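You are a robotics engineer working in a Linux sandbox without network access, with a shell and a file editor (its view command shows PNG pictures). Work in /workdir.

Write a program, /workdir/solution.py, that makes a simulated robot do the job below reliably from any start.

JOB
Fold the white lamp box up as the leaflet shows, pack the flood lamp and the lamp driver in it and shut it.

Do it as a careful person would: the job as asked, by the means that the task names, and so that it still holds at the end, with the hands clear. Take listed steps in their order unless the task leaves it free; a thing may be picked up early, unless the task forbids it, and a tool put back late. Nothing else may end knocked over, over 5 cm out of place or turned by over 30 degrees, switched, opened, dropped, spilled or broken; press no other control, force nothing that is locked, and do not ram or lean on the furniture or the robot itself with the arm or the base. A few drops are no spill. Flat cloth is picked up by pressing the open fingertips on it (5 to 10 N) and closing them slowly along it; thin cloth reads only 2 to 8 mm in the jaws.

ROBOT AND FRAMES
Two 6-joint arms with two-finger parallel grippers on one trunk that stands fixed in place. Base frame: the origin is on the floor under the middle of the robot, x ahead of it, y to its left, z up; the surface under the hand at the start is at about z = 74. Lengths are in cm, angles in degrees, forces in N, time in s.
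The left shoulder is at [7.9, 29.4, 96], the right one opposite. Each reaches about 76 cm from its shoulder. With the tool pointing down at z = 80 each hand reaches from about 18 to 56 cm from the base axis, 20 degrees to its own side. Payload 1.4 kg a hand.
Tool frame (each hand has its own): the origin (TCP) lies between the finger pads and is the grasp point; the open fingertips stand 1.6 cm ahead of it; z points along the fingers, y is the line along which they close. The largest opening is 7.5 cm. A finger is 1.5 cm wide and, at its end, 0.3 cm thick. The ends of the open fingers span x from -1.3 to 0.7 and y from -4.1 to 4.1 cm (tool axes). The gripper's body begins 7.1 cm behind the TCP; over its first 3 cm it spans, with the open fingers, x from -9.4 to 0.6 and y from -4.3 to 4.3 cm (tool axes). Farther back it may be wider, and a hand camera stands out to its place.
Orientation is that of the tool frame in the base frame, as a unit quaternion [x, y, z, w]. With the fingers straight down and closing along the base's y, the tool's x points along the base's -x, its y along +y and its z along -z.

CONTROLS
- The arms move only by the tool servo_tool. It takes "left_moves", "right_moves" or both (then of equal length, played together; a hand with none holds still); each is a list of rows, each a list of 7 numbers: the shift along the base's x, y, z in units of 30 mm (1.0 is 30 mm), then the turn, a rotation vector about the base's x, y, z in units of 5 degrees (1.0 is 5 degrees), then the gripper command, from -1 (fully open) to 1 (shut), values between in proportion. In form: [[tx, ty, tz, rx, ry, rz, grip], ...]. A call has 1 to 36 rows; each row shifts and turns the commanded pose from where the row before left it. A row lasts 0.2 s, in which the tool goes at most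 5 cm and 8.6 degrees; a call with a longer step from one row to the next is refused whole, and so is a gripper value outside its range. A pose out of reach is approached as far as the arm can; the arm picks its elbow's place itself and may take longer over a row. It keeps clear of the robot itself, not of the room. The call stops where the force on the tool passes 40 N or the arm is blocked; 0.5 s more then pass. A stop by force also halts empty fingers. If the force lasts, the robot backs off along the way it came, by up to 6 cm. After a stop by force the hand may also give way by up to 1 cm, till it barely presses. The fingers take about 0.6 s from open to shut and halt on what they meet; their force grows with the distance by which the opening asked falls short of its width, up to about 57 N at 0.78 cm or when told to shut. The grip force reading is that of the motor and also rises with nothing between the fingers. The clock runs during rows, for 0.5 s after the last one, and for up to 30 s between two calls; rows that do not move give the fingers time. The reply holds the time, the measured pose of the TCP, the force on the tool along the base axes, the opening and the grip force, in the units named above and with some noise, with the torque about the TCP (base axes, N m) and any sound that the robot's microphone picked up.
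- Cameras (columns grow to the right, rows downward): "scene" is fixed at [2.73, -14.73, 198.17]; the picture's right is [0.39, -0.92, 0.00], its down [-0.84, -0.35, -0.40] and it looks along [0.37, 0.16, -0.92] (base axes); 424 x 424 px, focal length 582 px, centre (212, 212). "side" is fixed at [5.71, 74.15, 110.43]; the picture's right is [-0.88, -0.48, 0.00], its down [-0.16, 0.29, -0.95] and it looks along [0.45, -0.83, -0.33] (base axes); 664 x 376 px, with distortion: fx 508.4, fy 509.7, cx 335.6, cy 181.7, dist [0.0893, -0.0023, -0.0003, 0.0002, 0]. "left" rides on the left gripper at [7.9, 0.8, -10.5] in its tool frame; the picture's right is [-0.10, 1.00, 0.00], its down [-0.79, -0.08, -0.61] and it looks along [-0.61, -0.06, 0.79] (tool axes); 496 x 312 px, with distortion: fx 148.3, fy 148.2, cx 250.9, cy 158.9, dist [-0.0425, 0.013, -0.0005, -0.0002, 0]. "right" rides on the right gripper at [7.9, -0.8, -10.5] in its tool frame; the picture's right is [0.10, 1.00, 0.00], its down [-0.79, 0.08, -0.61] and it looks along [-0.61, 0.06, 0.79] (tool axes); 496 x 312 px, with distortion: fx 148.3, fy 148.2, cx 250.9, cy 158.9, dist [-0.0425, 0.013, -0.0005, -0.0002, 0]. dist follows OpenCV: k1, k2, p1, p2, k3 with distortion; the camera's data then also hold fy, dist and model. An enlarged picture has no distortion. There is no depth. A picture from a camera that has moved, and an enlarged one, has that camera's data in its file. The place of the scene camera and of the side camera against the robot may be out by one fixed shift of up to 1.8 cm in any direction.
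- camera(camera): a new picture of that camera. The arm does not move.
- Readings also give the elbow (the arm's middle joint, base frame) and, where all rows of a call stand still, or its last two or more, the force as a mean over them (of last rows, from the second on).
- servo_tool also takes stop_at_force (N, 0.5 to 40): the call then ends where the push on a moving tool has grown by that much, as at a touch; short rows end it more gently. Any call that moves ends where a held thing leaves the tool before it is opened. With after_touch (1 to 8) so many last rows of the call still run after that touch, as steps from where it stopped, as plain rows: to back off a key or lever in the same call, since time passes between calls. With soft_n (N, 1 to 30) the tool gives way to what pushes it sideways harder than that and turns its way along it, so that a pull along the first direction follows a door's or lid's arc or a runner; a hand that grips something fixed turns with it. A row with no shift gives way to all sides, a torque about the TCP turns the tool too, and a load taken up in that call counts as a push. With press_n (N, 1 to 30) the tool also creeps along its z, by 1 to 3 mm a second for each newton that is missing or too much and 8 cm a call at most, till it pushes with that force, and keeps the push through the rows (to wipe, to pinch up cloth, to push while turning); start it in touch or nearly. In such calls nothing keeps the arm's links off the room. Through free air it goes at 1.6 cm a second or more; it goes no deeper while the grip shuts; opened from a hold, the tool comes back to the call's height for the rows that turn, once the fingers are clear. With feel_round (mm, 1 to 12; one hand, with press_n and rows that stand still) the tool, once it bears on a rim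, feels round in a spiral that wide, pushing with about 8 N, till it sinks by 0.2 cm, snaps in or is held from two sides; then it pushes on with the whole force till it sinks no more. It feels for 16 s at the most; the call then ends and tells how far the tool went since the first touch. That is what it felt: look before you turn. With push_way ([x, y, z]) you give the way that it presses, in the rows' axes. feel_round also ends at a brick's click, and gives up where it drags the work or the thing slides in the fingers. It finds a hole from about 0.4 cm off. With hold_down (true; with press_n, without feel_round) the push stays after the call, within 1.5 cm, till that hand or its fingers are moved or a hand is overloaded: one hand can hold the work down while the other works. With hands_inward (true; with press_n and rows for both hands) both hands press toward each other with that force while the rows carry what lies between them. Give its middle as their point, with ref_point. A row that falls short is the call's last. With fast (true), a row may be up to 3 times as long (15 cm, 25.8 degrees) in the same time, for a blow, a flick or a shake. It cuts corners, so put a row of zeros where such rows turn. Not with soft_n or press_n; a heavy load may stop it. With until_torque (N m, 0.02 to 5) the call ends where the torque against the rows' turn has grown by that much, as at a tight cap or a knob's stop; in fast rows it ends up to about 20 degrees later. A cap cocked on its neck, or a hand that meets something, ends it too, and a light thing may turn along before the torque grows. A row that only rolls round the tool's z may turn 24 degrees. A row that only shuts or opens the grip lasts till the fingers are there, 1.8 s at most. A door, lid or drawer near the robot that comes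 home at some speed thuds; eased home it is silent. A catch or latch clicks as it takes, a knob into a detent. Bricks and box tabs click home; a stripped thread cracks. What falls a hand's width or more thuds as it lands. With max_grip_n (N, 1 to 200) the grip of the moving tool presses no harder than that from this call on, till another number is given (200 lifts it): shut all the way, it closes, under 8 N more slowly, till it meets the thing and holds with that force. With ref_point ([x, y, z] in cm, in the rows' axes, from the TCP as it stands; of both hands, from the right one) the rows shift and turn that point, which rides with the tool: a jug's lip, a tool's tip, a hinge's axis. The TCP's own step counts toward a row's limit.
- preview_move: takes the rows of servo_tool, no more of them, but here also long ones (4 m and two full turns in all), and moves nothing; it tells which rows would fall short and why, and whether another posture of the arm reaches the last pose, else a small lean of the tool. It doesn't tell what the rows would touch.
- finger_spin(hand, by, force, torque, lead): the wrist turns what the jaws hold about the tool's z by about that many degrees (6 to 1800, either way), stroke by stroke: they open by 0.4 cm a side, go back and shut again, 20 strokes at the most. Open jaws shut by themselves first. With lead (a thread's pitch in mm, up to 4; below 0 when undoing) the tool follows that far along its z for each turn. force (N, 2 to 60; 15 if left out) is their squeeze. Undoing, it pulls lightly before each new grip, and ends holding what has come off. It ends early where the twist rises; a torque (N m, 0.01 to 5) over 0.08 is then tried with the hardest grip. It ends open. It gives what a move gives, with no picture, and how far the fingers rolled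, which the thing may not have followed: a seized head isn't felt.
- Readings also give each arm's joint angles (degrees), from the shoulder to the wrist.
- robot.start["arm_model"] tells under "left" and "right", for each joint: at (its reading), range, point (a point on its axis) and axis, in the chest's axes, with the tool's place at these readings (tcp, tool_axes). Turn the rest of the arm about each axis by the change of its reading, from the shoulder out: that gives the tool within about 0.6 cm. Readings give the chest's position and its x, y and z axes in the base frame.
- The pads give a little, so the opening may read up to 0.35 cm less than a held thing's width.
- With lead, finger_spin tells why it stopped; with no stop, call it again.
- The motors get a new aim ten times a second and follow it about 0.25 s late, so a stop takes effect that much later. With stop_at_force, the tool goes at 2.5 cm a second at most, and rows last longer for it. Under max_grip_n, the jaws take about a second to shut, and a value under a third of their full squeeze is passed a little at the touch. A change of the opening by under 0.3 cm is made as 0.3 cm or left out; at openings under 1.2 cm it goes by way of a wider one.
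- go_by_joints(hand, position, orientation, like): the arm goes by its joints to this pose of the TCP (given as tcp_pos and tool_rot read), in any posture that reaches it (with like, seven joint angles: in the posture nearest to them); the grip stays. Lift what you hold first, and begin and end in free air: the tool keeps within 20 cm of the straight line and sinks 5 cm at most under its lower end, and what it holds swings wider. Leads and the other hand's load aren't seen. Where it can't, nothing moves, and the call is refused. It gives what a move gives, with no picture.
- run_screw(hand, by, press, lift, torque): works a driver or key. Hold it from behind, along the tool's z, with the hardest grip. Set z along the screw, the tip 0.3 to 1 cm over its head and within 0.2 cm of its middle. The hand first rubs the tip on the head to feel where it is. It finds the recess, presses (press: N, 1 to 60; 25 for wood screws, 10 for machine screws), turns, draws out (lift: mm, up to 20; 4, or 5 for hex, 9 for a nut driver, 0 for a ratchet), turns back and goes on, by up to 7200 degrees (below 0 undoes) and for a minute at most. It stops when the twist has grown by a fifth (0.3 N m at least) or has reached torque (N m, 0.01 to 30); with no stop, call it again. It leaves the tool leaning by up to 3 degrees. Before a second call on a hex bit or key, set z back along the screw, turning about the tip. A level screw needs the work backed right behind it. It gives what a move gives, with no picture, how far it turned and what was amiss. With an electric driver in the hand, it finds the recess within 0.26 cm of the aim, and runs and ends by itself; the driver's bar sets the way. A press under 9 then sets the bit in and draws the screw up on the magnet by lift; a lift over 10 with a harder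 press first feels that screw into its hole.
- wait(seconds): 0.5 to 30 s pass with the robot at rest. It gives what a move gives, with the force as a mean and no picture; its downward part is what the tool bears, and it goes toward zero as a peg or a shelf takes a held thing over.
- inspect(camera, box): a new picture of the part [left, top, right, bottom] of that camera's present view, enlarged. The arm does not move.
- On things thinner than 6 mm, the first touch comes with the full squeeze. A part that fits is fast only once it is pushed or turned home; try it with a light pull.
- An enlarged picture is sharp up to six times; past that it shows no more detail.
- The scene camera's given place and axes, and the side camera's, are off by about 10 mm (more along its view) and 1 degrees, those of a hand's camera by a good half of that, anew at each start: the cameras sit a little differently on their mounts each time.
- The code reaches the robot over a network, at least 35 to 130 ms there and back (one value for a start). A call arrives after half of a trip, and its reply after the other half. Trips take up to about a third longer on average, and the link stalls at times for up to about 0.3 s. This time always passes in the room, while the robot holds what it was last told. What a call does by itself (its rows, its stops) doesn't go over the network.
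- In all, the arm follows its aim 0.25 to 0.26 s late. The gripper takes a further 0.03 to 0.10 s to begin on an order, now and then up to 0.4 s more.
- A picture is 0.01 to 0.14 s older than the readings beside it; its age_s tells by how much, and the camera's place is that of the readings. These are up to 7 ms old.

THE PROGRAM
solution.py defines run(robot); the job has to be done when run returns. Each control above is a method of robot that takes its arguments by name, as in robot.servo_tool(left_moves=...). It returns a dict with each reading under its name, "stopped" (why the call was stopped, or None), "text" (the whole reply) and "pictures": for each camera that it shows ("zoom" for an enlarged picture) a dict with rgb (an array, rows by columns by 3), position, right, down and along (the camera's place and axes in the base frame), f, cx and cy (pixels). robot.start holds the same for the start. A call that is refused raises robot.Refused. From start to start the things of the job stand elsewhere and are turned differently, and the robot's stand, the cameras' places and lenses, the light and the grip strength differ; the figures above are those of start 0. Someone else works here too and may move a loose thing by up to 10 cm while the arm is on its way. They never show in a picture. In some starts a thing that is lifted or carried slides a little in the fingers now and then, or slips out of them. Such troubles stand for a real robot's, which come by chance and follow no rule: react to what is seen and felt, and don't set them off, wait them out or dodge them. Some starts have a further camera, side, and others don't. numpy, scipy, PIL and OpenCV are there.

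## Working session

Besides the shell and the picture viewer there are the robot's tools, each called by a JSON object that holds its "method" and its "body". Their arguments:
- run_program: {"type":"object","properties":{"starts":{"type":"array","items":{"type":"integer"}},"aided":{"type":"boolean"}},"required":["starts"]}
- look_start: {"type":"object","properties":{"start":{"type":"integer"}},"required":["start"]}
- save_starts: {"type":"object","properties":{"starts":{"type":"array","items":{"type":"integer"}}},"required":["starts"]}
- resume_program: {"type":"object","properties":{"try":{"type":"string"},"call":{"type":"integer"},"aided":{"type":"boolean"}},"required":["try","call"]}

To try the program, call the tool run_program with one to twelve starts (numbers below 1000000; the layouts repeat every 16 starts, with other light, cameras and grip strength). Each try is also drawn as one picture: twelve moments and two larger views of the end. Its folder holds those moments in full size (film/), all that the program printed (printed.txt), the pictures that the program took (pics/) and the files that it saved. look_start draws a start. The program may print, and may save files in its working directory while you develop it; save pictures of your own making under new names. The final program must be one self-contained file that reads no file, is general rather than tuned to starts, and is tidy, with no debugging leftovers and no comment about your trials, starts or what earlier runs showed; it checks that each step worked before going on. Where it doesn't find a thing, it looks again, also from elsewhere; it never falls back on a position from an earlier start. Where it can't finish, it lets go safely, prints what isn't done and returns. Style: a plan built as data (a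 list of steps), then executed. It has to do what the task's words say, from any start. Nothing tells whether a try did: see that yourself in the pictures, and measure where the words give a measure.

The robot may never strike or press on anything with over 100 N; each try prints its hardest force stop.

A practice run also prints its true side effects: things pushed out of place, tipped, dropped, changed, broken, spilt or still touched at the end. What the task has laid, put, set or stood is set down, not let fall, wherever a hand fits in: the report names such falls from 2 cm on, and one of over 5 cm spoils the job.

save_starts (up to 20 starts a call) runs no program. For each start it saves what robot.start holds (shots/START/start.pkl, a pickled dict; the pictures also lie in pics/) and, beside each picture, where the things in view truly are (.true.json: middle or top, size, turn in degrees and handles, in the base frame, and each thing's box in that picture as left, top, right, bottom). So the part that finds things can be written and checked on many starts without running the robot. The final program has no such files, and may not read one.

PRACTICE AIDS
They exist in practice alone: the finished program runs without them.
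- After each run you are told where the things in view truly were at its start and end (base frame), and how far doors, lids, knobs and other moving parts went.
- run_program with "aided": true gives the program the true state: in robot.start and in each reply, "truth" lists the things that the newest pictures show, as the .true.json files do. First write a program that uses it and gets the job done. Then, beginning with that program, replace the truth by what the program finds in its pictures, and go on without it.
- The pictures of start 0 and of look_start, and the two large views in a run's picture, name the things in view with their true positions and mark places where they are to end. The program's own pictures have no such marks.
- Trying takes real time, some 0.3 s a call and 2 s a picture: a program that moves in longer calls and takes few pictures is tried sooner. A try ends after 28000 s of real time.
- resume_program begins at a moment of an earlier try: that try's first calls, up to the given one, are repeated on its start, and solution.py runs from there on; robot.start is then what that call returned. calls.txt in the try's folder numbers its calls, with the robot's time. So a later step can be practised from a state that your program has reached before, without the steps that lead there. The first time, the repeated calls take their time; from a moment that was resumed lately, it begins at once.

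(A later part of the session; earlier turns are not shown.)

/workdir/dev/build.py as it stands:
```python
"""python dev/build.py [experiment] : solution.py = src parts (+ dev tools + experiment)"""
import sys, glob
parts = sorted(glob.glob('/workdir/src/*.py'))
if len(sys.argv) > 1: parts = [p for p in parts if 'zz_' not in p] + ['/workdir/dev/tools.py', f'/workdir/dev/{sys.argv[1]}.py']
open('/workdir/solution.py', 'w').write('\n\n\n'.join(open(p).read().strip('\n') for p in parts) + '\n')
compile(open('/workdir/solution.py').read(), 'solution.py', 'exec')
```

```bash
cd /workdir; python dev/lg.py 070_start212 | awk '/DO 17/{p=1} /DO 22/{p=0} p' | cut -c1-180; echo; python dev/lg.py 070_start216 | awk '/DO 27/{p=1} /DO 28/{p=0} p' | cut -c1-180; cat src/f_litems.py
```

```text
156:325s DO 17 crease the top of the right side wall 
157:330s r[-2.2 -15.5 3.8]e[-0.5 0.1 -0.5] 
158:333s r[-1.3 -6.5 7.7]e[0.4 0.1 0.7] rfe=110 rbe=110 rt=14 ri=58 ro=93
159:336s r[-2. -6.1 5.8]e[-0.2 0.6 -0.3]F[3 0 20] rfe=114 rbe=108 rt=72 ri=30
161:342s r[-1.9 -11. 8.7] rfe=95 rbe=86 rt=41 ri=44 ro=52
163:342s SAW (39.8,0.5,-4.3) err -0.1 0.1 -0.1 0.000/0.82 
163:342s CP after 17 
163:342s DO 18 roll the right side wall over the ears 
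164:348s r[-2.2 -14.6 7.4]e[-0.5 0.1 -0.2] 
165:350s r[-1.6 -7.5 5.1]F[-2 -3 2] rbe=89 ro=86
166:354s r[-1.6 -7.9 2.8] rfe=93 rbe=93 rt=73 ri=96 ro=91
167:355s r[-1.5 -8.4 3. ] rfe=90 rbe=90 rt=70 ri=110
168:357s r[-1.5 -8.4 3. ] 
169:359s r[-1.9 -8.5 2.7]F[1 1 14] 
170:361s r[-2. -8.5 2.6]F[0 0 18] 
171:362s r[-2.4 -8.6 2.3]e[-0.7 -0.2 -0.7]F[2 0 23] rt=72 ri=108
172:363s r[-2.5 -8.8 1.9]e[-0.9 -0.4 -1.1]F[1 0 25] rt=77 ri=103
173:365s r[-2.6 -8.8 1.8]e[-1. -0.4 -1.2]F[-1 1 30] rt=80 ri=101
175:369s r[-1.9 -8. 2.9] rt=64 ri=95 ro=89
176:372s r[-3.2 -21.8 13.8] rfe=88 rbe=86 rt=45
178:372s SAW (39.8,0.6,-4.4) err -0.1 0.2 -0.2 rfe+5 ro-37 ri-35 0.000/0.78 
178:372s DO 18 roll the right side wall over the ears 
179:378s r[-1.9 -14.5 7.6] ri=64 ro=52
180:380s r[-1.5 -7.7 5.1] rbe=88 ro=85
181:384s r[-1.7 -8. 2.8] rt=66 ri=103 ro=89
182:386s r[-1.6 -8.5 2.9] rfe=90 rbe=90 rt=69 ri=112
183:388s r[-1.6 -8.5 2.9] 
184:390s r[-2. -8.5 2.6]F[0 1 14] 
185:392s r[-2.2 -8.6 2.5]e[-0.5 -0.2 -0.5]F[2 0 19] 
186:393s r[-2.4 -8.7 2.3]e[-0.7 -0.3 -0.7]F[0 0 23] rt=72 ri=108
187:394s r[-2.6 -8.8 1.8]e[-1. -0.4 -1.2]F[2 1 24] rt=78 ri=102
188:396s r[-2.7 -8.9 1.7]e[-1.1 -0.4 -1.3]F[0 1 30] rt=81 ri=100
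190:400s r[-1.7 -8.3 2.7] 
191:403s r[-3.3 -21.8 13.8] 
193:403s SAW (39.9,0.6,-4.5) err -0.1 0.1 -0.3 ri+7 0.000/0.78 
193:403s CP after 18 
193:403s DO 19 lock the right side wall 
194:410s r[-1.8 -6.5 8. ] box 40.5 0.2 -5 t0 rt=79
195:413s r[-2.6 -6.7 5.5]e[-0.9 0. -0.6]F[-3 -3 26] rt=87 ri=92
196:417s TEXT heard: click 
197:420s r[-1.9 -11.1 8.7] back=88 front=87 rt=90 ri=89
198:422s r[-2.6 -21.1 14.4]e[0.5 0.4 0.4] 
200:422s SAW (39.9,0.6,-4.2) err -0.1 0.1 0.1 0.001/0.80 
200:422s CP after 19 

226:472s DO 27 pack the flood lamp 
227:477s r[-4.4 -21.8 13.5]e[-0.8 -0.3 -0.5] 
230:481s l[-7.7 23.5 16. ] r[-6.6 -24.7 16.1] 
232:481s SAW (38.7,0.6,-1.5) err -0.4 0.1 0.0 0.000/0.71 
234:484s l[0.5 32.3 8.6]e[-0.9 -0.1 -0.4] r[-6.3 -24.9 16.1] 
238:486s l[0.6 32.5 3.5]e[-0.8 -0.2 -0.5] 
239:487s l[1.6 32.7 1. ] 
240:490s l[1.1 32.6 2.5] 
241:491s TEXT stopped in row 1 (left hand): the held thing left the tool; the commanded pose is now the measured one 
241:491s l[1. 32.6 2.9] 
242:493s l[1.5 32.6 10.3]e[0.5 0. 0.3] 
245:497s l[-6.6 23.2 16. ]e[0.8 -0. -0. ] r[-5.7 -24.7 16.1] 
247:497s SAW (38.6,0.7,-1.4) err -0.5 0.2 0.2 0.000/0.72 
247:497s DO 27 set the flood lamp aside 
248:499s l[-7.2 23.2 16.1] r[-5.6 -24.7 16.1] 
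249:500s l[-6.7 16. 20.3] r[-6.1 -17.7 20.3] tuck=0
253:500s DO 27 pack the flood lamp 
254:502s l[-7.1 23.1 16. ] r[-6. -24.9 15.9] 
256:502s SAW (38.8,0.7,-1.6) err -0.4 0.2 -0.1 0.000/0.70 
258:506s l[0.2 32.4 9. ] r[-5.9 -25.1 15.8] 
262:507s l[-0.3 32.6 3.7]e[-0.7 -0.1 -0.3] 
263:509s l[0.5 32.8 0.9] 
264:512s l[0. 32.9 2.4] 
265:515s l[-0.5 2.3 8.5] 
266:517s l[-0.2 2.5 2.6]e[-0.4 0.2 -0.5] 
267:518s l[0.3 2.1 1.4] 
268:521s l[-0.2 2.3 4.1] box 38.4 0.8 -1 t0 
269:522s l[-1.2 1.9 10.9]e[0.6 -0.5 0.9] 
270:524s l[-7.1 23.2 16. ] r[-6. -25.1 15.7] 
272:524s SAW (38.7,0.6,-1.7) err -0.5 -0.0 -0.2 0.000/0.71 
272:524s CP after 27 
PACKING_LEAN = -35
PICKING_LEANS = [(ahead, out) for out in (0, -12, 12, -22, 22) for ahead in (-25, -10, 5, -40, 22, 35)]
PACKED_AT = {LAMP: (0.2, 2.3), DRIVER: (0.2, -3.6)}


def note_items(job, views):
    """Keeps the clearest sighting of the lamp and of the driver."""
    for view in views:
        for name, item in find_items(view).items():
            if name not in job.items or item.misfit < job.items[name].misfit:
                job.items[name] = item


def locate(job, name):
    """The item as last seen, or else as seen from one lookout after another."""
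    for pose in LOOKOUTS:
        if name not in job.items:
            job.go({side: [job.stand_by(side)] for side in NAME})
            note_items(job, job.look_from(pose))
    return job.items.get(name)


def opening_for(item):
    return min(item.size[1] + 2.5, WIDEST)


def ways_round(item, heading):
    """Frames on the item in which the jaws close across a width that fits, those nearest to this heading first."""
    frames = [item.frame.moved(0, 0, yaw) for yaw in (0, 90, 180, 270) if item.size[1 - yaw // 90 % 2] < 6]
    return sorted(frames, key=lambda frame: abs(wrap(frame.yaw - heading)))


def can_take(job, side, item, frame, lean, slack=0.0):
    """Whether the hand can come down on the item in this way, even if that lies a little elsewhere."""
    frames = (Frame(frame.x + slack * ahead, frame.y, frame.yaw + slack * yaw) for ahead, yaw in ((-1, -5), (-1, 5), (1, 0)))
    poses = [frame.pose(side, 0, 0, z, 0, *lean, opening_for(item)) for frame in frames for z in (9, 6, 3, 0)]
    return all(job.arms[side].allows(pose) and job.table.clears(pose) for pose in poses) and job.arms.reaches(side, [job.stand_by(side)] + poses)


def grasp(job, item, leans, slacks=(1, 0.3, 0)):
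    """The handiest way to take the item: the hand, a frame on the item and the hand's lean."""
    side = LEFT if item.frame.y > 0 else RIGHT
    return next(((side, frame, lean) for slack in slacks for lean in leans for frame in ways_round(item, -25 * side)
                 if can_take(job, side, item, frame, lean, slack)), None)


def look_closely(job, side, name):
    view, expected = job.eyes.look(side), job.items.pop(name)
    rough = find_items(view).get(name)
    left, top = np.clip(view.project((rough or expected).frame.to_base([0, 0, 1])) - [80, 50], 0, [336, 212]).astype(int).tolist()
    item = find_items(job.eyes.look(side, [left, top, left + 160, top + 100])).get(name) or rough
    if item:
        job.items[name] = item
    return item


def pick(job, name, leans):
    """Takes the item off the table. Returns the hand, its lean ahead and the item, or None if it has not got it.

    Close to the robot, whose trunk may hide a part of the item from above, the sighting from farther off has to do.
    """
    seen = locate(job, name)
    planned = seen and grasp(job, seen, leans)
    if not planned:
        job.items.pop(name, None)
        return None
    side, hover, lean = planned
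    posture = (0, *lean)
    job.go({side: [job.stand_by(side), (0, 0, 9, *posture, WIDEST)], -side: [job.stand_by(-side)]}, hover, step=4.5)
    item = look_closely(job, side, name) or seen.frame.x < 23 and seen
    frame = item and ways_round(item, hover.yaw)[0]
    if not item or np.linalg.norm(frame.origin - hover.origin) > 3 or not can_take(job, side, item, frame, lean):
        return None
    opening = opening_for(item)
    low = 0.9 + abs(sin(lean[1]))
    if job.go({side: [(0, 0, z, *posture, opening) for z in (7, 4)]}, frame):
        job.go({side: [(0, 0, low, *posture, opening)]}, frame, step=1.0)
        job.go({side: [(0, 0, low, *posture)] * 7 + [(0, 0, 2.7, *posture)]}, frame, step=1.0, carrying=True, max_grip_n=40)
        if holds(job, side, name):
            job.items.pop(name, None)
            return side, lean[0], item
    drop_hold(job, side)
    return None


def holds(job, side, name):
    return any(-0.7 < job.arms[side].gap - width < 0.4 for width in SIZE[name][:2])


def drop_hold(job, side):
    """The hand opens and rises from where it is."""
    here = job.arms[side].aim._replace(gap=WIDEST, push=np.zeros(3))
    job.go({side: [here] * 4 + [here._replace(tip=vec(*here.tip[:2], max(here.tip[2], TABLE + 10)))]}, max_grip_n=200)


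def set_down(job, side, name, way, frame, z, lean):
    """Carries the item along the way and sets it down at the frame. Returns whether the hand kept hold of it till then."""
    for poses, step in ((way, 2.5), ([(0, 0, z + 2, 0, lean)], 1.5), ([(0, 0, z, 0, lean)] * 2, 0.5)):
        job.go({side: poses}, frame, step=step, carrying=True)
        if not holds(job, side, name):
            drop_hold(job, side)
            return False
    opening = job.arms[side].gap + 1
    job.go({side: [(0, 0, z, 0, lean, 0, opening)] * 4 + [(-0.3, 0, z + 3, 0, lean, 0, opening)]}, frame, step=1.0, max_grip_n=200)
    job.go({side: [(-2, 0, 10, 0, lean, 0, opening)]}, frame)
    return True


def busy_cells(job):
    """Where on the table the blank and the hands will pass."""
    grid = job.table.grid
    busy = np.uint8(np.hypot(grid[..., 0] - 38, grid[..., 1]) < 30)
    return busy if job.locked else busy | job.table.covered(job.table.route(job.box, job.goal), 6.5)


def handy(job, name):
    return name in job.items and bool(grasp(job, job.items[name], [(PACKING_LEAN, 0)], [1]))


def parked(job, name):
    """Whether the item is handy and, while the box is still to be folded, out of the way."""
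    return handy(job, name) and bool(job.locked or not job.table.read(np.float32(busy_cells(job)), job.items[name].frame.origin))


def park(job, name):
    """Sets the item aside, where it is out of the way and handy."""
    job.let_go()
    held = locate(job, name) and not parked(job, name) and pick(job, name, PICKING_LEANS)
    if not held:
        return
    (side, lean, item), grid = held, job.table.grid
    free = (busy_cells(job) == 0) & (job.table.room > 6) & (grid[..., 0] > 35) & (grid[..., 0] < 54)
    for other in job.items.values():
        free &= np.linalg.norm(grid - other.frame.origin, axis=2) > 11
    best = Frame(41, 33 * side)
    spots = (Frame(x, y) for x, y, _ in sorted(grid[free], key=lambda point: np.linalg.norm(point - best.origin)))
    spot = next((spot for spot in spots if all(job.arms[side].allows(spot.pose(side, x, 0, z, 0, lean)) for x, z in ((0, 0), (-2, 10)))), best)
    if set_down(job, side, name, [(0, 0, 2.7, 0, lean)], spot, 0.8, lean):
        job.items[name] = item._replace(frame=spot)


def contents(job):
    """How many square cm of the box's mouth show something dark to the two hands, from their stand-by poses."""
    job.let_go()
    job.go({side: [job.stand_by(side)] for side in NAME})
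    job.see()
    mouth = job.box.to_base(corners(np.arange(-4.6, 4.7, 0.2), np.arange(-7.6, 7.7, 0.2), [HEIGHT]))
    shades = [view.read(view.light / np.percentile(view.light, 97) + 1 - view.clear, view.project(mouth)) for view in job.views]
    return 0.04 * np.count_nonzero(np.less(shades, 0.3))


def pack(job, name):
    before = contents(job)
    held = pick(job, name, [(PACKING_LEAN, 0)])
    if not held:
        return
    side, lean, _ = held
    spot, lifted = job.box.moved(*PACKED_AT[name]), job.arms[side].aim
    way = [lifted._replace(tip=lifted.tip + vec(0, 0, 3)), (-1, 16, 8.7, 0, lean), (-0.5, 0, 8.7, 0, lean)]
    placed = set_down(job, side, name, way, spot, 1.1, lean)
    if contents(job) > before + 1.5 or placed:
        job.packed.add(name)
```

```bash
cd /workdir; python dev/build.py; cp solution.py /tmp/solution_071.py; md5sum solution.py
```

```text
0198caef0376f359ca6e08a643a44439  solution.py
```

{"method": "run_program", "body": {"starts": [224,225,226,227,228,229,230,231,232,233,234,235]}}

```text
start 224: the program ran to its end; ended at 611 s after 316 calls; force stops 0; side effects: none; picture: runs/071_start224/film.png
truly, at the start (base frame, cm): white lamp box middle [44.1, 5.0, 74.1], turned -27.0 degrees; flood lamp middle [42.2, 34.8, 75.2], turned 115.0 degrees; white lamp box inside top [44.3, 5.4, 74.2], turned -27.0 degrees; lamp driver middle [49.5, -24.1, 74.9], turned 42.0 degrees; white lamp box left back ear middle [38.3, 17.0, 74.1], turned to 0.0 degrees (shut 90.0, open 0.0); white lamp box left wall top middle [30.7, 11.8, 74.1], turned to -0.0 degrees (shut 90.0, open 0.0); white lamp box left outer wall middle [33.7, 10.3, 74.1], turned to -0.0 degrees (shut 90.0, open 0.0); white lamp box left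 inner wall middle [27.8, 13.2, 74.1], turned to -0.0 degrees (shut 90.0, open 0.0); white lamp box left lid wing middle [42.5, 24.2, 74.1], turned to 0.0 degrees (shut 90.0, open 0.0); white lamp box back wall middle [47.8, 12.4, 74.1], turned to -0.0 degrees (shut 90.0, open 0.0); white lamp box lid middle [51.4, 19.6, 74.1], turned to -0.0 degrees (shut 90.0, open 0.0); white lamp box left front ear middle [31.1, 2.6, 74.1], turned to -0.0 degrees (shut 90.0, open 0.0); white lamp box front wall middle [40.5, -2.3, 74.1], turned to 0.0 degrees (shut 90.0, open 0.0); white lamp box tuck flap middle [54.9, 26.5, 74.1], turned to -0.0 degrees (shut 90.0, open 0.0); white lamp box right back ear middle [57.2, 7.5, 74.1], turned to 0.0 degrees (shut 90.0, open 0.0); white lamp box right lid wing middle [60.4, 15.1, 74.1], turned to 0.0 degrees (shut 90.0, open 0.0)
truly, at the end (base frame, cm): white lamp box middle [39.3, 1.1, 74.1], turned -90.0 degrees; flood lamp middle [38.9, 3.7, 75.4], turned 179.0 degrees; white lamp box inside top [39.7, 1.1, 74.2], turned -90.0 degrees; lamp driver middle [39.3, -2.0, 75.1], turned 3.0 degrees; white lamp box left wall top middle [39.3, 9.5, 80.3], turned to 92.3 degrees (shut 90.0, open 0.0); white lamp box left front ear middle [36.4, 9.5, 77.1], turned to 89.5 degrees (shut 90.0, open 0.0); white lamp box right wall top middle [39.2, -7.3, 80.3], turned to 93.7 degrees (shut 90.0, open 0.0); white lamp box left outer wall middle [39.3, 9.7, 77.2], turned to 89.6 degrees (shut 90.0, open 0.0); white lamp box left lid wing middle [39.4, 8.9, 77.8], turned to 89.1 degrees (shut 90.0, open 0.0); white lamp box left inner wall middle [39.3, 9.2, 77.3], turned to 87.1 degrees (shut 90.0, open 0.0); white lamp box right front ear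 middle [36.3, -7.2, 77.1], turned to 89.5 degrees (shut 90.0, open 0.0); white lamp box left back ear middle [42.1, 9.5, 77.0], turned to 89.5 degrees (shut 90.0, open 0.0); white lamp box right outer wall middle [39.2, -7.5, 77.2], turned to 89.6 degrees (shut 90.0, open 0.0); white lamp box right lid wing middle [39.3, -6.6, 77.8], turned to 89.7 degrees (shut 90.0, open 0.0); white lamp box right inner wall middle [39.2, -7.0, 77.2], turned to 85.6 degrees (shut 90.0, open 0.0); white lamp box right back ear middle [42.0, -7.3, 77.0], turned to 89.5 degrees (shut 90.0, open 0.0)
truly, parts that move: white lamp box left back ear turns from 90 (shut) to 0 (open) degrees: 0 at the start, -28.3 to 170.8 on the way, 89.5 at the end; white lamp box left wall top turns from 90 (shut) to 0 (open) degrees: -0 at the start, -0.2 to 99.1 on the way, 92.3 at the end; white lamp box left outer wall turns from 90 (shut) to 0 (open) degrees: -0 at the start, -0 to 90.5 on the way, 89.6 at the end; white lamp box left inner wall turns from 90 (shut) to 0 (open) degrees: -0 at the start, -0 to 106.7 on the way, 87.1 at the end; white lamp box left lid wing turns from 90 (shut) to 0 (open) degrees: 0 at the start, 0 to 162.4 on the way, 89.1 at the end; white lamp box back wall turns from 90 (shut) to 0 (open) degrees: -0 at the start, -0 to 153.2 on the way, 91.2 at the end; white lamp box lid turns from 90 (shut) to 0 (open) degrees: -0 at the start, -3.6 to 91.2 on the way, 91.2 at the end; white lamp box left front ear turns from 90 (shut) to 0 (open) degrees: -0 at the start, -30 to 172 on the way, 89.5 at the end
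The box is folded up, packed and shut.

start 225: the program ran to its end; ended at 605 s after 304 calls; force stops 0; side effects: none; picture: runs/071_start225/film.png
truly, at the start (base frame, cm): white lamp box middle [42.6, -12.1, 74.1], turned -43.0 degrees; flood lamp middle [54.2, 28.6, 75.2], turned 172.0 degrees; white lamp box inside top [42.9, -11.8, 74.2], turned -43.0 degrees; lamp driver middle [54.9, -35.1, 74.9], turned -62.0 degrees; white lamp box front wall middle [37.0, -18.1, 74.1], turned to 0.0 degrees (shut 90.0, open 0.0); white lamp box left front ear middle [29.4, -10.7, 74.1], turned to -0.0 degrees (shut 90.0, open 0.0); white lamp box right front ear middle [44.8, -25.2, 74.1], turned to -0.0 degrees (shut 90.0, open 0.0); white lamp box left outer wall middle [34.1, -4.1, 74.1], turned to -0.0 degrees (shut 90.0, open 0.0); white lamp box right outer wall middle [51.1, -20.2, 74.1], turned to -0.0 degrees (shut 90.0, open 0.0); white lamp box left wall top middle [31.7, -1.8, 74.1], turned to -0.0 degrees (shut 90.0, open 0.0); white lamp box right wall top middle [53.6, -22.5, 74.1], turned to -0.0 degrees (shut 90.0, open 0.0); white lamp box back wall middle [48.3, -6.2, 74.1], turned to -0.0 degrees (shut 90.0, open 0.0); white lamp box left inner wall middle [29.4, 0.4, 74.1], turned to -0.0 degrees (shut 90.0, open 0.0); white lamp box right inner wall middle [55.9, -24.7, 74.1], turned to -0.0 degrees (shut 90.0, open 0.0); white lamp box left back ear middle [40.5, 1.0, 74.1], turned to 0.0 degrees (shut 90.0, open 0.0); white lamp box right back ear middle [55.8, -13.6, 74.1], turned to 0.0 degrees (shut 90.0, open 0.0)
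truly, at the end (base frame, cm): white lamp box middle [37.7, 1.3, 74.1], turned -90.0 degrees; flood lamp middle [37.4, 3.8, 75.4], turned 179.0 degrees; white lamp box inside top [38.1, 1.3, 74.2], turned -90.0 degrees; lamp driver middle [37.5, -2.3, 75.1], turned 1.0 degrees; white lamp box left wall top middle [37.7, 9.7, 80.3], turned to 95.2 degrees (shut 90.0, open 0.0); white lamp box left front ear middle [34.8, 9.6, 77.1], turned to 89.5 degrees (shut 90.0, open 0.0); white lamp box right wall top middle [37.8, -7.1, 80.3], turned to 92.3 degrees (shut 90.0, open 0.0); white lamp box left outer wall middle [37.7, 9.9, 77.2], turned to 89.6 degrees (shut 90.0, open 0.0); white lamp box left lid wing middle [37.7, 9.1, 77.8], turned to 89.4 degrees (shut 90.0, open 0.0); white lamp box left inner wall middle [37.7, 9.4, 77.2], turned to 84.1 degrees (shut 90.0, open 0.0); white lamp box right front ear middle [34.9, -7.1, 77.1], turned to 89.4 degrees (shut 90.0, open 0.0); white lamp box left back ear middle [40.5, 9.7, 77.0], turned to 89.5 degrees (shut 90.0, open 0.0); white lamp box right outer wall middle [37.8, -7.3, 77.2], turned to 89.6 degrees (shut 90.0, open 0.0); white lamp box right lid wing middle [37.8, -6.5, 77.8], turned to 89.8 degrees (shut 90.0, open 0.0); white lamp box right inner wall middle [37.8, -6.8, 77.3], turned to 87.0 degrees (shut 90.0, open 0.0); white lamp box right back ear middle [40.6, -7.0, 77.0], turned to 89.5 degrees (shut 90.0, open 0.0)
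truly, parts that move: white lamp box front wall turns from 90 (shut) to 0 (open) degrees: 0 at the start, 0 to 153.8 on the way, 89.3 at the end; white lamp box left front ear turns from 90 (shut) to 0 (open) degrees: -0 at the start, -29.8 to 172 on the way, 89.5 at the end; white lamp box right front ear turns from 90 (shut) to 0 (open) degrees: -0 at the start, -29.7 to 167.6 on the way, 89.4 at the end; white lamp box left outer wall turns from 90 (shut) to 0 (open) degrees: -0 at the start, -0 to 90.5 on the way, 89.6 at the end; white lamp box right outer wall turns from 90 (shut) to 0 (open) degrees: -0 at the start, -0 to 90.5 on the way, 89.6 at the end; white lamp box left wall top turns from 90 (shut) to 0 (open) degrees: -0 at the start, -0.5 to 100.5 on the way, 95.2 at the end; white lamp box right wall top turns from 90 (shut) to 0 (open) degrees: -0 at the start, -0 to 94.3 on the way, 92.3 at the end; white lamp box back wall turns from 90 (shut) to 0 (open) degrees: -0 at the start, -0 to 154.2 on the way, 91.1 at the end
The box is folded up, packed and shut.

start 226: the program ran to its end; ended at 629 s after 324 calls; force stops 0; side effects: none; picture: runs/071_start226/film.png
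truly, at the start (base frame, cm): white lamp box middle [36.3, -2.1, 74.1], turned -51.0 degrees; flood lamp middle [41.8, 35.8, 75.2], turned 142.0 degrees; white lamp box inside top [36.6, -1.8, 74.2], turned -51.0 degrees; lamp driver middle [49.4, -25.0, 74.9], turned -168.0 degrees; white lamp box left inner wall middle [24.7, 12.0, 74.1], turned to -0.0 degrees (shut 90.0, open 0.0); white lamp box left wall top middle [26.8, 9.5, 74.1], turned to -0.0 degrees (shut 90.0, open 0.0); white lamp box left back ear middle [35.8, 11.2, 74.1], turned to 0.0 degrees (shut 90.0, open 0.0); white lamp box left outer wall middle [28.9, 6.9, 74.1], turned to -0.0 degrees (shut 90.0, open 0.0); white lamp box left lid wing middle [42.5, 16.1, 74.1], turned to 0.0 degrees (shut 90.0, open 0.0); white lamp box left front ear middle [23.4, 1.0, 74.1], turned to -0.0 degrees (shut 90.0, open 0.0); white lamp box back wall middle [42.6, 3.1, 74.1], turned to -0.0 degrees (shut 90.0, open 0.0); white lamp box lid middle [48.9, 8.2, 74.1], turned to -0.0 degrees (shut 90.0, open 0.0); white lamp box front wall middle [30.0, -7.3, 74.1], turned to 0.0 degrees (shut 90.0, open 0.0); white lamp box tuck flap middle [54.9, 13.2, 74.1], turned to -0.0 degrees (shut 90.0, open 0.0); white lamp box right front ear middle [36.8, -15.4, 74.1], turned to -0.0 degrees (shut 90.0, open 0.0); white lamp box right back ear middle [49.2, -5.2, 74.1], turned to 0.0 degrees (shut 90.0, open 0.0)
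truly, at the end (base frame, cm): white lamp box middle [38.0, 0.5, 74.1], turned -91.0 degrees; flood lamp middle [38.0, 3.0, 75.4], turned 177.0 degrees; white lamp box inside top [38.4, 0.5, 74.2], turned -91.0 degrees; lamp driver middle [37.9, -3.0, 75.1], turned -178.0 degrees; white lamp box left wall top middle [38.1, 8.9, 80.3], turned to 93.0 degrees (shut 90.0, open 0.0); white lamp box right wall top middle [37.9, -7.9, 80.3], turned to 93.7 degrees (shut 90.0, open 0.0); white lamp box left front ear middle [35.2, 8.9, 77.1], turned to 89.5 degrees (shut 90.0, open 0.0); white lamp box left outer wall middle [38.1, 9.1, 77.2], turned to 89.6 degrees (shut 90.0, open 0.0); white lamp box left lid wing middle [38.1, 8.3, 77.8], turned to 89.5 degrees (shut 90.0, open 0.0); white lamp box left inner wall middle [38.1, 8.6, 77.3], turned to 86.3 degrees (shut 90.0, open 0.0); white lamp box right front ear middle [35.0, -7.8, 77.1], turned to 89.5 degrees (shut 90.0, open 0.0); white lamp box right outer wall middle [37.9, -8.1, 77.2], turned to 89.6 degrees (shut 90.0, open 0.0); white lamp box right lid wing middle [37.9, -7.3, 77.8], turned to 89.2 degrees (shut 90.0, open 0.0); white lamp box right inner wall middle [37.9, -7.6, 77.2], turned to 85.6 degrees (shut 90.0, open 0.0); white lamp box left back ear middle [40.9, 8.8, 77.0], turned to 89.5 degrees (shut 90.0, open 0.0); white lamp box right back ear middle [40.7, -7.9, 77.0], turned to 89.5 degrees (shut 90.0, open 0.0)
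truly, parts that move: white lamp box left inner wall turns from 90 (shut) to 0 (open) degrees: -0 at the start, -0 to 106.3 on the way, 86.3 at the end; white lamp box left wall top turns from 90 (shut) to 0 (open) degrees: -0 at the start, -0.1 to 94.3 on the way, 93 at the end; white lamp box left back ear turns from 90 (shut) to 0 (open) degrees: 0 at the start, -31.9 to 166.6 on the way, 89.5 at the end; white lamp box left outer wall turns from 90 (shut) to 0 (open) degrees: -0 at the start, -0 to 90.5 on the way, 89.6 at the end; white lamp box left lid wing turns from 90 (shut) to 0 (open) degrees: 0 at the start, 0 to 164.3 on the way, 89.5 at the end; white lamp box left front ear turns from 90 (shut) to 0 (open) degrees: -0 at the start, -32.6 to 172 on the way, 89.5 at the end; white lamp box back wall turns from 90 (shut) to 0 (open) degrees: -0 at the start, -0 to 154 on the way, 91.2 at the end; white lamp box lid turns from 90 (shut) to 0 (open) degrees: -0 at the start, -3.9 to 91.2 on the way, 91.2 at the end
The box is folded up, packed and shut.

start 227: the program ran to its end; ended at 594 s after 299 calls; force stops 0; side effects: none; picture: runs/071_start227/film.png
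truly, at the start (base frame, cm): white lamp box middle [31.5, 3.3, 74.1], turned -66.0 degrees; flood lamp middle [40.8, 31.5, 75.2], turned 168.0 degrees; white lamp box inside top [31.8, 3.5, 74.2], turned -66.0 degrees; lamp driver middle [44.3, -39.6, 74.9], turned -80.0 degrees; red plug middle [37.2, 64.6, 74.6], turned -90.0 degrees; red lead middle [27.9, 66.9, 74.3]; red plug middle [37.2, 69.3, 74.6], turned -90.0 degrees; white lamp box right front ear middle [28.5, -9.6, 74.1], turned to -0.0 degrees (shut 90.0, open 0.0); white lamp box right wall top middle [37.6, -10.4, 74.1], turned to -0.0 degrees (shut 90.0, open 0.0); white lamp box right outer wall middle [36.3, -7.3, 74.1], turned to -0.0 degrees (shut 90.0, open 0.0); white lamp box right inner wall middle [39.0, -13.3, 74.1], turned to -0.0 degrees (shut 90.0, open 0.0); white lamp box front wall middle [24.0, 0.0, 74.1], turned to 0.0 degrees (shut 90.0, open 0.0); white lamp box right back ear middle [43.1, -3.0, 74.1], turned to 0.0 degrees (shut 90.0, open 0.0); white lamp box back wall middle [39.0, 6.7, 74.1], turned to -0.0 degrees (shut 90.0, open 0.0); white lamp box right lid wing middle [50.5, 0.9, 74.1], turned to 0.0 degrees (shut 90.0, open 0.0); white lamp box left front ear middle [19.8, 9.7, 74.1], turned to -0.0 degrees (shut 90.0, open 0.0)
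truly, at the end (base frame, cm): white lamp box middle [38.0, 0.8, 74.1], turned -87.0 degrees; flood lamp middle [37.2, 2.9, 75.4], turned -179.0 degrees; white lamp box inside top [38.4, 0.8, 74.2], turned -87.0 degrees; lamp driver middle [38.0, -3.3, 75.1], turned 2.0 degrees; white lamp box left wall top middle [37.6, 9.1, 80.3], turned to 87.2 degrees (shut 90.0, open 0.0); white lamp box right wall top middle [38.4, -7.6, 80.3], turned to 88.9 degrees (shut 90.0, open 0.0); white lamp box left front ear middle [34.7, 9.0, 77.1], turned to 89.5 degrees (shut 90.0, open 0.0); white lamp box left outer wall middle [37.6, 9.4, 77.2], turned to 89.6 degrees (shut 90.0, open 0.0); white lamp box right front ear middle [35.5, -7.7, 77.1], turned to 89.4 degrees (shut 90.0, open 0.0); white lamp box left lid wing middle [37.7, 8.6, 77.8], turned to 89.1 degrees (shut 90.0, open 0.0); white lamp box left inner wall middle [37.6, 8.9, 77.3], turned to 92.1 degrees (shut 90.0, open 0.0); white lamp box right outer wall middle [38.5, -7.8, 77.2], turned to 89.6 degrees (shut 90.0, open 0.0); white lamp box right lid wing middle [38.4, -7.0, 77.8], turned to 89.1 degrees (shut 90.0, open 0.0); white lamp box right inner wall middle [38.4, -7.3, 77.3], turned to 90.4 degrees (shut 90.0, open 0.0); white lamp box left back ear middle [40.4, 9.3, 77.0], turned to 89.5 degrees (shut 90.0, open 0.0); white lamp box right back ear middle [41.2, -7.4, 77.0], turned to 89.5 degrees (shut 90.0, open 0.0)
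truly, parts that move: white lamp box right front ear turns from 90 (shut) to 0 (open) degrees: -0 at the start, -17.8 to 161.9 on the way, 89.4 at the end; white lamp box right wall top turns from 90 (shut) to 0 (open) degrees: -0 at the start, -0 to 90.2 on the way, 88.9 at the end; white lamp box right outer wall turns from 90 (shut) to 0 (open) degrees: -0 at the start, -0.1 to 90.4 on the way, 89.6 at the end; white lamp box right inner wall turns from 90 (shut) to 0 (open) degrees: -0 at the start, -0 to 105.8 on the way, 90.4 at the end; white lamp box front wall turns from 90 (shut) to 0 (open) degrees: 0 at the start, 0 to 148.9 on the way, 89.3 at the end; white lamp box right back ear turns from 90 (shut) to 0 (open) degrees: 0 at the start, -39.8 to 148.7 on the way, 89.5 at the end; white lamp box back wall turns from 90 (shut) to 0 (open) degrees: -0 at the start, -0.2 to 156 on the way, 91.1 at the end; white lamp box right lid wing turns from 90 (shut) to 0 (open) degrees: 0 at the start, -0.2 to 157.8 on the way, 89.1 at the end
The box is folded up, packed and shut.

start 228: the program ran to its end; ended at 640 s after 318 calls; force stops 0; side effects: none; picture: runs/071_start228/film.png
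truly, at the start (base frame, cm): white lamp box middle [48.8, -4.7, 74.1], turned 88.0 degrees; flood lamp middle [42.3, 21.8, 75.2], turned -126.0 degrees; white lamp box inside top [48.4, -4.7, 74.2], turned 88.0 degrees; lamp driver middle [29.7, -39.1, 74.9], turned -69.0 degrees; red plug middle [37.2, 54.6, 74.6], turned -90.0 degrees; white lamp box left lid wing middle [32.0, -14.1, 74.1], turned to 0.0 degrees (shut 90.0, open 0.0); white lamp box left back ear middle [40.3, -15.0, 74.1], turned to 0.0 degrees (shut 90.0, open 0.0); red plug middle [37.2, 59.3, 74.6], turned -90.0 degrees; red lead middle [27.9, 56.9, 74.3]; white lamp box left wall top middle [48.2, -19.8, 74.1], turned to -0.0 degrees (shut 90.0, open 0.0); white lamp box left inner wall middle [48.0, -23.0, 74.1], turned to -0.0 degrees (shut 90.0, open 0.0); white lamp box left outer wall middle [48.3, -16.4, 74.1], turned to -0.0 degrees (shut 90.0, open 0.0); white lamp box lid middle [32.5, -4.1, 74.1], turned to -0.0 degrees (shut 90.0, open 0.0); white lamp box back wall middle [40.6, -4.4, 74.1], turned to -0.0 degrees (shut 90.0, open 0.0); white lamp box tuck flap middle [24.8, -3.7, 74.1], turned to -0.0 degrees (shut 90.0, open 0.0); white lamp box left front ear middle [56.4, -15.6, 74.1], turned to -0.0 degrees (shut 90.0, open 0.0)
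truly, at the end (base frame, cm): white lamp box middle [40.5, 1.1, 74.1], turned -89.0 degrees; flood lamp middle [40.3, 3.5, 75.4], turned -90.0 degrees; white lamp box inside top [40.9, 1.1, 74.2], turned -89.0 degrees; lamp driver middle [40.7, -2.4, 75.1], turned 1.0 degrees; white lamp box left wall top middle [40.5, 9.5, 80.3], turned to 93.1 degrees (shut 90.0, open 0.0); white lamp box left front ear middle [37.5, 9.4, 77.1], turned to 89.5 degrees (shut 90.0, open 0.0); white lamp box left outer wall middle [40.5, 9.7, 77.2], turned to 89.6 degrees (shut 90.0, open 0.0); white lamp box right wall top middle [40.6, -7.3, 80.3], turned to 93.0 degrees (shut 90.0, open 0.0); white lamp box left lid wing middle [40.5, 8.9, 77.8], turned to 89.1 degrees (shut 90.0, open 0.0); white lamp box left inner wall middle [40.5, 9.2, 77.2], turned to 86.2 degrees (shut 90.0, open 0.0); white lamp box right front ear middle [37.7, -7.3, 77.1], turned to 89.5 degrees (shut 90.0, open 0.0); white lamp box left back ear middle [43.3, 9.5, 77.0], turned to 89.5 degrees (shut 90.0, open 0.0); white lamp box right outer wall middle [40.6, -7.5, 77.2], turned to 89.6 degrees (shut 90.0, open 0.0); white lamp box right lid wing middle [40.6, -6.7, 77.8], turned to 89.9 degrees (shut 90.0, open 0.0); white lamp box right inner wall middle [40.6, -7.0, 77.3], turned to 86.3 degrees (shut 90.0, open 0.0); white lamp box right back ear middle [43.4, -7.3, 77.0], turned to 89.5 degrees (shut 90.0, open 0.0)
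truly, parts that move: white lamp box left lid wing turns from 90 (shut) to 0 (open) degrees: 0 at the start, 0 to 161.3 on the way, 89.1 at the end; white lamp box left back ear turns from 90 (shut) to 0 (open) degrees: 0 at the start, -27.6 to 167.5 on the way, 89.5 at the end; white lamp box left wall top turns from 90 (shut) to 0 (open) degrees: -0 at the start, -0.5 to 99.6 on the way, 93.1 at the end; white lamp box left inner wall turns from 90 (shut) to 0 (open) degrees: -0 at the start, -0 to 106.2 on the way, 86.2 at the end; white lamp box left outer wall turns from 90 (shut) to 0 (open) degrees: -0 at the start, -0 to 90.5 on the way, 89.6 at the end; white lamp box lid turns from 90 (shut) to 0 (open) degrees: -0 at the start, -3.3 to 91.2 on the way, 91.2 at the end; white lamp box back wall turns from 90 (shut) to 0 (open) degrees: -0 at the start, -0 to 153 on the way, 91.2 at the end; white lamp box tuck flap turns from 90 (shut) to 0 (open) degrees: -0 at the start, -0 to 122.2 on the way, 88.4 at the end
The box is folded up, packed and shut.

start 229: the program ran to its end; ended at 606 s after 295 calls; force stops 1, the hardest at 40 N; side effects: none; picture: runs/071_start229/film.png
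truly, at the start (base frame, cm): white lamp box middle [37.8, -17.8, 74.1], turned -47.0 degrees; flood lamp middle [41.4, 29.4, 75.2], turned 81.0 degrees; white lamp box inside top [38.1, -17.5, 74.2], turned -47.0 degrees; lamp driver middle [54.8, -50.3, 74.9], turned -106.0 degrees; white lamp box front wall middle [31.8, -23.4, 74.1], turned to 0.0 degrees (shut 90.0, open 0.0); white lamp box right front ear middle [39.1, -31.0, 74.1], turned to -0.0 degrees (shut 90.0, open 0.0); red lead middle [32.9, 56.9, 74.3]; red plug middle [42.2, 54.6, 74.6], turned -90.0 degrees; white lamp box right outer wall middle [45.8, -26.4, 74.1], turned to -0.0 degrees (shut 90.0, open 0.0); white lamp box left front ear middle [24.7, -15.5, 74.1], turned to -0.0 degrees (shut 90.0, open 0.0); white lamp box right wall top middle [48.0, -28.8, 74.1], turned to -0.0 degrees (shut 90.0, open 0.0); white lamp box right inner wall middle [50.3, -31.2, 74.1], turned to -0.0 degrees (shut 90.0, open 0.0); red plug middle [42.2, 59.3, 74.6], turned -90.0 degrees; white lamp box left outer wall middle [29.9, -9.2, 74.1], turned to -0.0 degrees (shut 90.0, open 0.0); white lamp box back wall middle [43.8, -12.2, 74.1], turned to -0.0 degrees (shut 90.0, open 0.0); white lamp box right back ear middle [50.9, -20.1, 74.1], turned to 0.0 degrees (shut 90.0, open 0.0)
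truly, at the end (base frame, cm): white lamp box middle [39.1, 1.0, 74.1], turned -94.0 degrees; flood lamp middle [39.1, 3.4, 75.4], turned 85.0 degrees; white lamp box inside top [39.5, 1.0, 74.2], turned -94.0 degrees; lamp driver middle [38.8, -2.7, 75.1], turned 176.0 degrees; white lamp box left wall top middle [39.7, 9.4, 80.3], turned to 94.3 degrees (shut 90.0, open 0.0); white lamp box left front ear middle [36.8, 9.5, 77.1], turned to 89.5 degrees (shut 90.0, open 0.0); white lamp box left outer wall middle [39.7, 9.6, 77.2], turned to 89.6 degrees (shut 90.0, open 0.0); white lamp box left lid wing middle [39.7, 8.7, 77.8], turned to 89.8 degrees (shut 90.0, open 0.0); white lamp box left inner wall middle [39.7, 9.1, 77.2], turned to 85.0 degrees (shut 90.0, open 0.0); white lamp box right wall top middle [38.5, -7.4, 80.3], turned to 88.9 degrees (shut 90.0, open 0.0); white lamp box left back ear middle [42.5, 9.2, 77.0], turned to 89.5 degrees (shut 90.0, open 0.0); white lamp box right front ear middle [35.6, -7.1, 77.1], turned to 89.5 degrees (shut 90.0, open 0.0); white lamp box right outer wall middle [38.5, -7.6, 77.2], turned to 89.6 degrees (shut 90.0, open 0.0); white lamp box right lid wing middle [38.6, -6.8, 77.8], turned to 89.1 degrees (shut 90.0, open 0.0); white lamp box right inner wall middle [38.6, -7.1, 77.3], turned to 90.4 degrees (shut 90.0, open 0.0); white lamp box right back ear middle [41.3, -7.5, 77.0], turned to 89.5 degrees (shut 90.0, open 0.0)
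truly, parts that move: white lamp box front wall turns from 90 (shut) to 0 (open) degrees: 0 at the start, 0 to 152.5 on the way, 89.2 at the end; white lamp box right front ear turns from 90 (shut) to 0 (open) degrees: -0 at the start, -27.5 to 171.9 on the way, 89.5 at the end; white lamp box right outer wall turns from 90 (shut) to 0 (open) degrees: -0 at the start, -0.1 to 90.7 on the way, 89.6 at the end; white lamp box left front ear turns from 90 (shut) to 0 (open) degrees: -0 at the start, -27.5 to 168.3 on the way, 89.5 at the end; white lamp box right wall top turns from 90 (shut) to 0 (open) degrees: -0 at the start, -0 to 91.5 on the way, 88.9 at the end; white lamp box right inner wall turns from 90 (shut) to 0 (open) degrees: -0 at the start, -0 to 106.3 on the way, 90.4 at the end; white lamp box left outer wall turns from 90 (shut) to 0 (open) degrees: -0 at the start, -0 to 90.5 on the way, 89.6 at the end; white lamp box back wall turns from 90 (shut) to 0 (open) degrees: -0 at the start, -0 to 153.5 on the way, 91.2 at the end
The box is folded up, packed and shut.

start 230: the program ran to its end; ended at 609 s after 297 calls; force stops 0; side effects: none; picture: runs/071_start230/film.png
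truly, at the start (base frame, cm): white lamp box middle [36.3, -8.8, 74.1], turned -78.0 degrees; flood lamp middle [45.5, 28.2, 75.2], turned -37.0 degrees; white lamp box inside top [36.7, -8.8, 74.2], turned -78.0 degrees; lamp driver middle [42.7, -39.7, 74.9], turned -148.0 degrees; white lamp box right front ear middle [30.6, -20.8, 74.1], turned to -0.0 degrees (shut 90.0, open 0.0); white lamp box right outer wall middle [38.7, -20.3, 74.1], turned to -0.0 degrees (shut 90.0, open 0.0); white lamp box right wall top middle [39.3, -23.6, 74.1], turned to -0.0 degrees (shut 90.0, open 0.0); white lamp box right inner wall middle [40.0, -26.8, 74.1], turned to -0.0 degrees (shut 90.0, open 0.0); white lamp box front wall middle [28.3, -10.5, 74.1], turned to 0.0 degrees (shut 90.0, open 0.0); white lamp box right back ear middle [46.3, -17.6, 74.1], turned to 0.0 degrees (shut 90.0, open 0.0); white lamp box left inner wall middle [32.6, 9.1, 74.1], turned to -0.0 degrees (shut 90.0, open 0.0); white lamp box left wall top middle [33.3, 5.9, 74.1], turned to -0.0 degrees (shut 90.0, open 0.0); white lamp box left front ear middle [26.3, -0.1, 74.1], turned to -0.0 degrees (shut 90.0, open 0.0); white lamp box left outer wall middle [33.9, 2.6, 74.1], turned to -0.0 degrees (shut 90.0, open 0.0); white lamp box back wall middle [44.3, -7.2, 74.1], turned to -0.0 degrees (shut 90.0, open 0.0); white lamp box left back ear middle [42.0, 3.1, 74.1], turned to 0.0 degrees (shut 90.0, open 0.0)
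truly, at the end (base frame, cm): white lamp box middle [41.1, 0.7, 74.1], turned -92.0 degrees; flood lamp middle [40.1, 3.1, 75.4], turned -2.0 degrees; white lamp box inside top [41.5, 0.7, 74.2], turned -92.0 degrees; lamp driver middle [41.0, -3.2, 75.1], turned 178.0 degrees; white lamp box left wall top middle [41.5, 9.1, 80.3], turned to 95.1 degrees (shut 90.0, open 0.0); white lamp box left front ear middle [38.5, 9.2, 77.1], turned to 89.5 degrees (shut 90.0, open 0.0); white lamp box right wall top middle [40.8, -7.6, 80.3], turned to 93.5 degrees (shut 90.0, open 0.0); white lamp box left outer wall middle [41.5, 9.3, 77.2], turned to 89.6 degrees (shut 90.0, open 0.0); white lamp box left lid wing middle [41.4, 8.5, 77.8], turned to 89.4 degrees (shut 90.0, open 0.0); white lamp box left inner wall middle [41.4, 8.8, 77.2], turned to 84.2 degrees (shut 90.0, open 0.0); white lamp box right front ear middle [37.9, -7.5, 77.1], turned to 89.5 degrees (shut 90.0, open 0.0); white lamp box right outer wall middle [40.8, -7.9, 77.2], turned to 89.6 degrees (shut 90.0, open 0.0); white lamp box right lid wing middle [40.9, -7.0, 77.8], turned to 89.1 degrees (shut 90.0, open 0.0); white lamp box right inner wall middle [40.8, -7.3, 77.2], turned to 85.8 degrees (shut 90.0, open 0.0); white lamp box left back ear middle [44.3, 9.0, 77.0], turned to 89.5 degrees (shut 90.0, open 0.0); white lamp box right back ear middle [43.6, -7.7, 77.0], turned to 89.5 degrees (shut 90.0, open 0.0)
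truly, parts that move: white lamp box right front ear turns from 90 (shut) to 0 (open) degrees: -0 at the start, -27.5 to 169.8 on the way, 89.5 at the end; white lamp box right outer wall turns from 90 (shut) to 0 (open) degrees: -0 at the start, -0.1 to 90.5 on the way, 89.6 at the end; white lamp box right wall top turns from 90 (shut) to 0 (open) degrees: -0 at the start, -0 to 95.9 on the way, 93.5 at the end; white lamp box right inner wall turns from 90 (shut) to 0 (open) degrees: -0 at the start, -0 to 106.9 on the way, 85.8 at the end; white lamp box front wall turns from 90 (shut) to 0 (open) degrees: 0 at the start, 0 to 153 on the way, 89.2 at the end; white lamp box right back ear turns from 90 (shut) to 0 (open) degrees: 0 at the start, -28.5 to 153.3 on the way, 89.5 at the end; white lamp box left inner wall turns from 90 (shut) to 0 (open) degrees: -0 at the start, -0.2 to 105.2 on the way, 84.2 at the end; white lamp box left wall top turns from 90 (shut) to 0 (open) degrees: -0 at the start, -0.3 to 100.5 on the way, 95.1 at the end
The box is folded up, packed and shut.

start 231: the program ran to its end; ended at 639 s after 322 calls; force stops 1, the hardest at 40 N; side effects: none; picture: runs/071_start231/film.png
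truly, at the start (base frame, cm): white lamp box middle [43.9, 7.1, 74.1], turned 126.0 degrees; flood lamp middle [33.9, 31.2, 75.2], turned -24.0 degrees; white lamp box inside top [43.6, 6.9, 74.2], turned 126.0 degrees; lamp driver middle [35.1, -21.2, 74.9], turned -27.0 degrees; white lamp box left lid wing middle [36.5, -10.6, 74.1], turned to 0.0 degrees (shut 90.0, open 0.0); white lamp box lid middle [30.7, -2.4, 74.1], turned to -0.0 degrees (shut 90.0, open 0.0); white lamp box tuck flap middle [24.4, -6.9, 74.1], turned to -0.0 degrees (shut 90.0, open 0.0); white lamp box left back ear middle [43.6, -6.1, 74.1], turned to 0.0 degrees (shut 90.0, open 0.0); white lamp box back wall middle [37.3, 2.3, 74.1], turned to -0.0 degrees (shut 90.0, open 0.0); white lamp box right inner wall middle [33.2, 22.0, 74.1], turned to -0.0 degrees (shut 90.0, open 0.0); white lamp box right wall top middle [35.1, 19.3, 74.1], turned to -0.0 degrees (shut 90.0, open 0.0); white lamp box right lid wing middle [24.8, 5.7, 74.1], turned to 0.0 degrees (shut 90.0, open 0.0); white lamp box right outer wall middle [37.1, 16.6, 74.1], turned to -0.0 degrees (shut 90.0, open 0.0); white lamp box right front ear middle [44.2, 20.4, 74.1], turned to -0.0 degrees (shut 90.0, open 0.0); white lamp box right back ear middle [31.2, 11.0, 74.1], turned to 0.0 degrees (shut 90.0, open 0.0); white lamp box left outer wall middle [50.8, -2.3, 74.1], turned to -0.0 degrees (shut 90.0, open 0.0)
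truly, at the end (base frame, cm): white lamp box middle [40.2, -0.7, 74.1], turned -90.0 degrees; flood lamp middle [39.6, 1.6, 75.4], turned -2.0 degrees; white lamp box inside top [40.6, -0.7, 74.2], turned -90.0 degrees; lamp driver middle [40.0, -4.4, 75.1], turned 1.0 degrees; white lamp box left wall top middle [40.2, 7.6, 80.3], turned to 89.7 degrees (shut 90.0, open 0.0); white lamp box right wall top middle [40.3, -9.1, 80.3], turned to 91.7 degrees (shut 90.0, open 0.0); white lamp box left front ear middle [37.3, 7.6, 77.1], turned to 89.5 degrees (shut 90.0, open 0.0); white lamp box left outer wall middle [40.2, 7.9, 77.2], turned to 89.6 degrees (shut 90.0, open 0.0); white lamp box left lid wing middle [40.2, 7.0, 77.8], turned to 89.6 degrees (shut 90.0, open 0.0); white lamp box left inner wall middle [40.2, 7.4, 77.3], turned to 89.7 degrees (shut 90.0, open 0.0); white lamp box right front ear middle [37.4, -9.1, 77.1], turned to 89.5 degrees (shut 90.0, open 0.0); white lamp box right outer wall middle [40.3, -9.3, 77.2], turned to 89.6 degrees (shut 90.0, open 0.0); white lamp box right lid wing middle [40.3, -8.5, 77.8], turned to 89.2 degrees (shut 90.0, open 0.0); white lamp box right inner wall middle [40.3, -8.8, 77.3], turned to 87.6 degrees (shut 90.0, open 0.0); white lamp box left back ear middle [43.0, 7.6, 77.0], turned to 89.5 degrees (shut 90.0, open 0.0); white lamp box right back ear middle [43.1, -9.1, 77.0], turned to 89.5 degrees (shut 90.0, open 0.0)
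truly, parts that move: white lamp box left lid wing turns from 90 (shut) to 0 (open) degrees: 0 at the start, 0 to 163.3 on the way, 89.6 at the end; white lamp box lid turns from 90 (shut) to 0 (open) degrees: -0 at the start, -3.5 to 91.2 on the way, 91.2 at the end; white lamp box tuck flap turns from 90 (shut) to 0 (open) degrees: -0 at the start, -0 to 122 on the way, 88.4 at the end; white lamp box left back ear turns from 90 (shut) to 0 (open) degrees: 0 at the start, -30.7 to 171.5 on the way, 89.5 at the end; white lamp box back wall turns from 90 (shut) to 0 (open) degrees: -0 at the start, -0 to 153.7 on the way, 91.2 at the end; white lamp box right inner wall turns from 90 (shut) to 0 (open) degrees: -0 at the start, -0.1 to 109.9 on the way, 87.6 at the end; white lamp box right wall top turns from 90 (shut) to 0 (open) degrees: -0 at the start, -0.2 to 96.5 on the way, 91.7 at the end; white lamp box right lid wing turns from 90 (shut) to 0 (open) degrees: 0 at the start, -0.7 to 163.6 on the way, 89.2 at the end
The box is folded up, packed and shut.

start 232: the program ran to its end; ended at 626 s after 307 calls; force stops 0; side effects: none; picture: runs/071_start232/film.png
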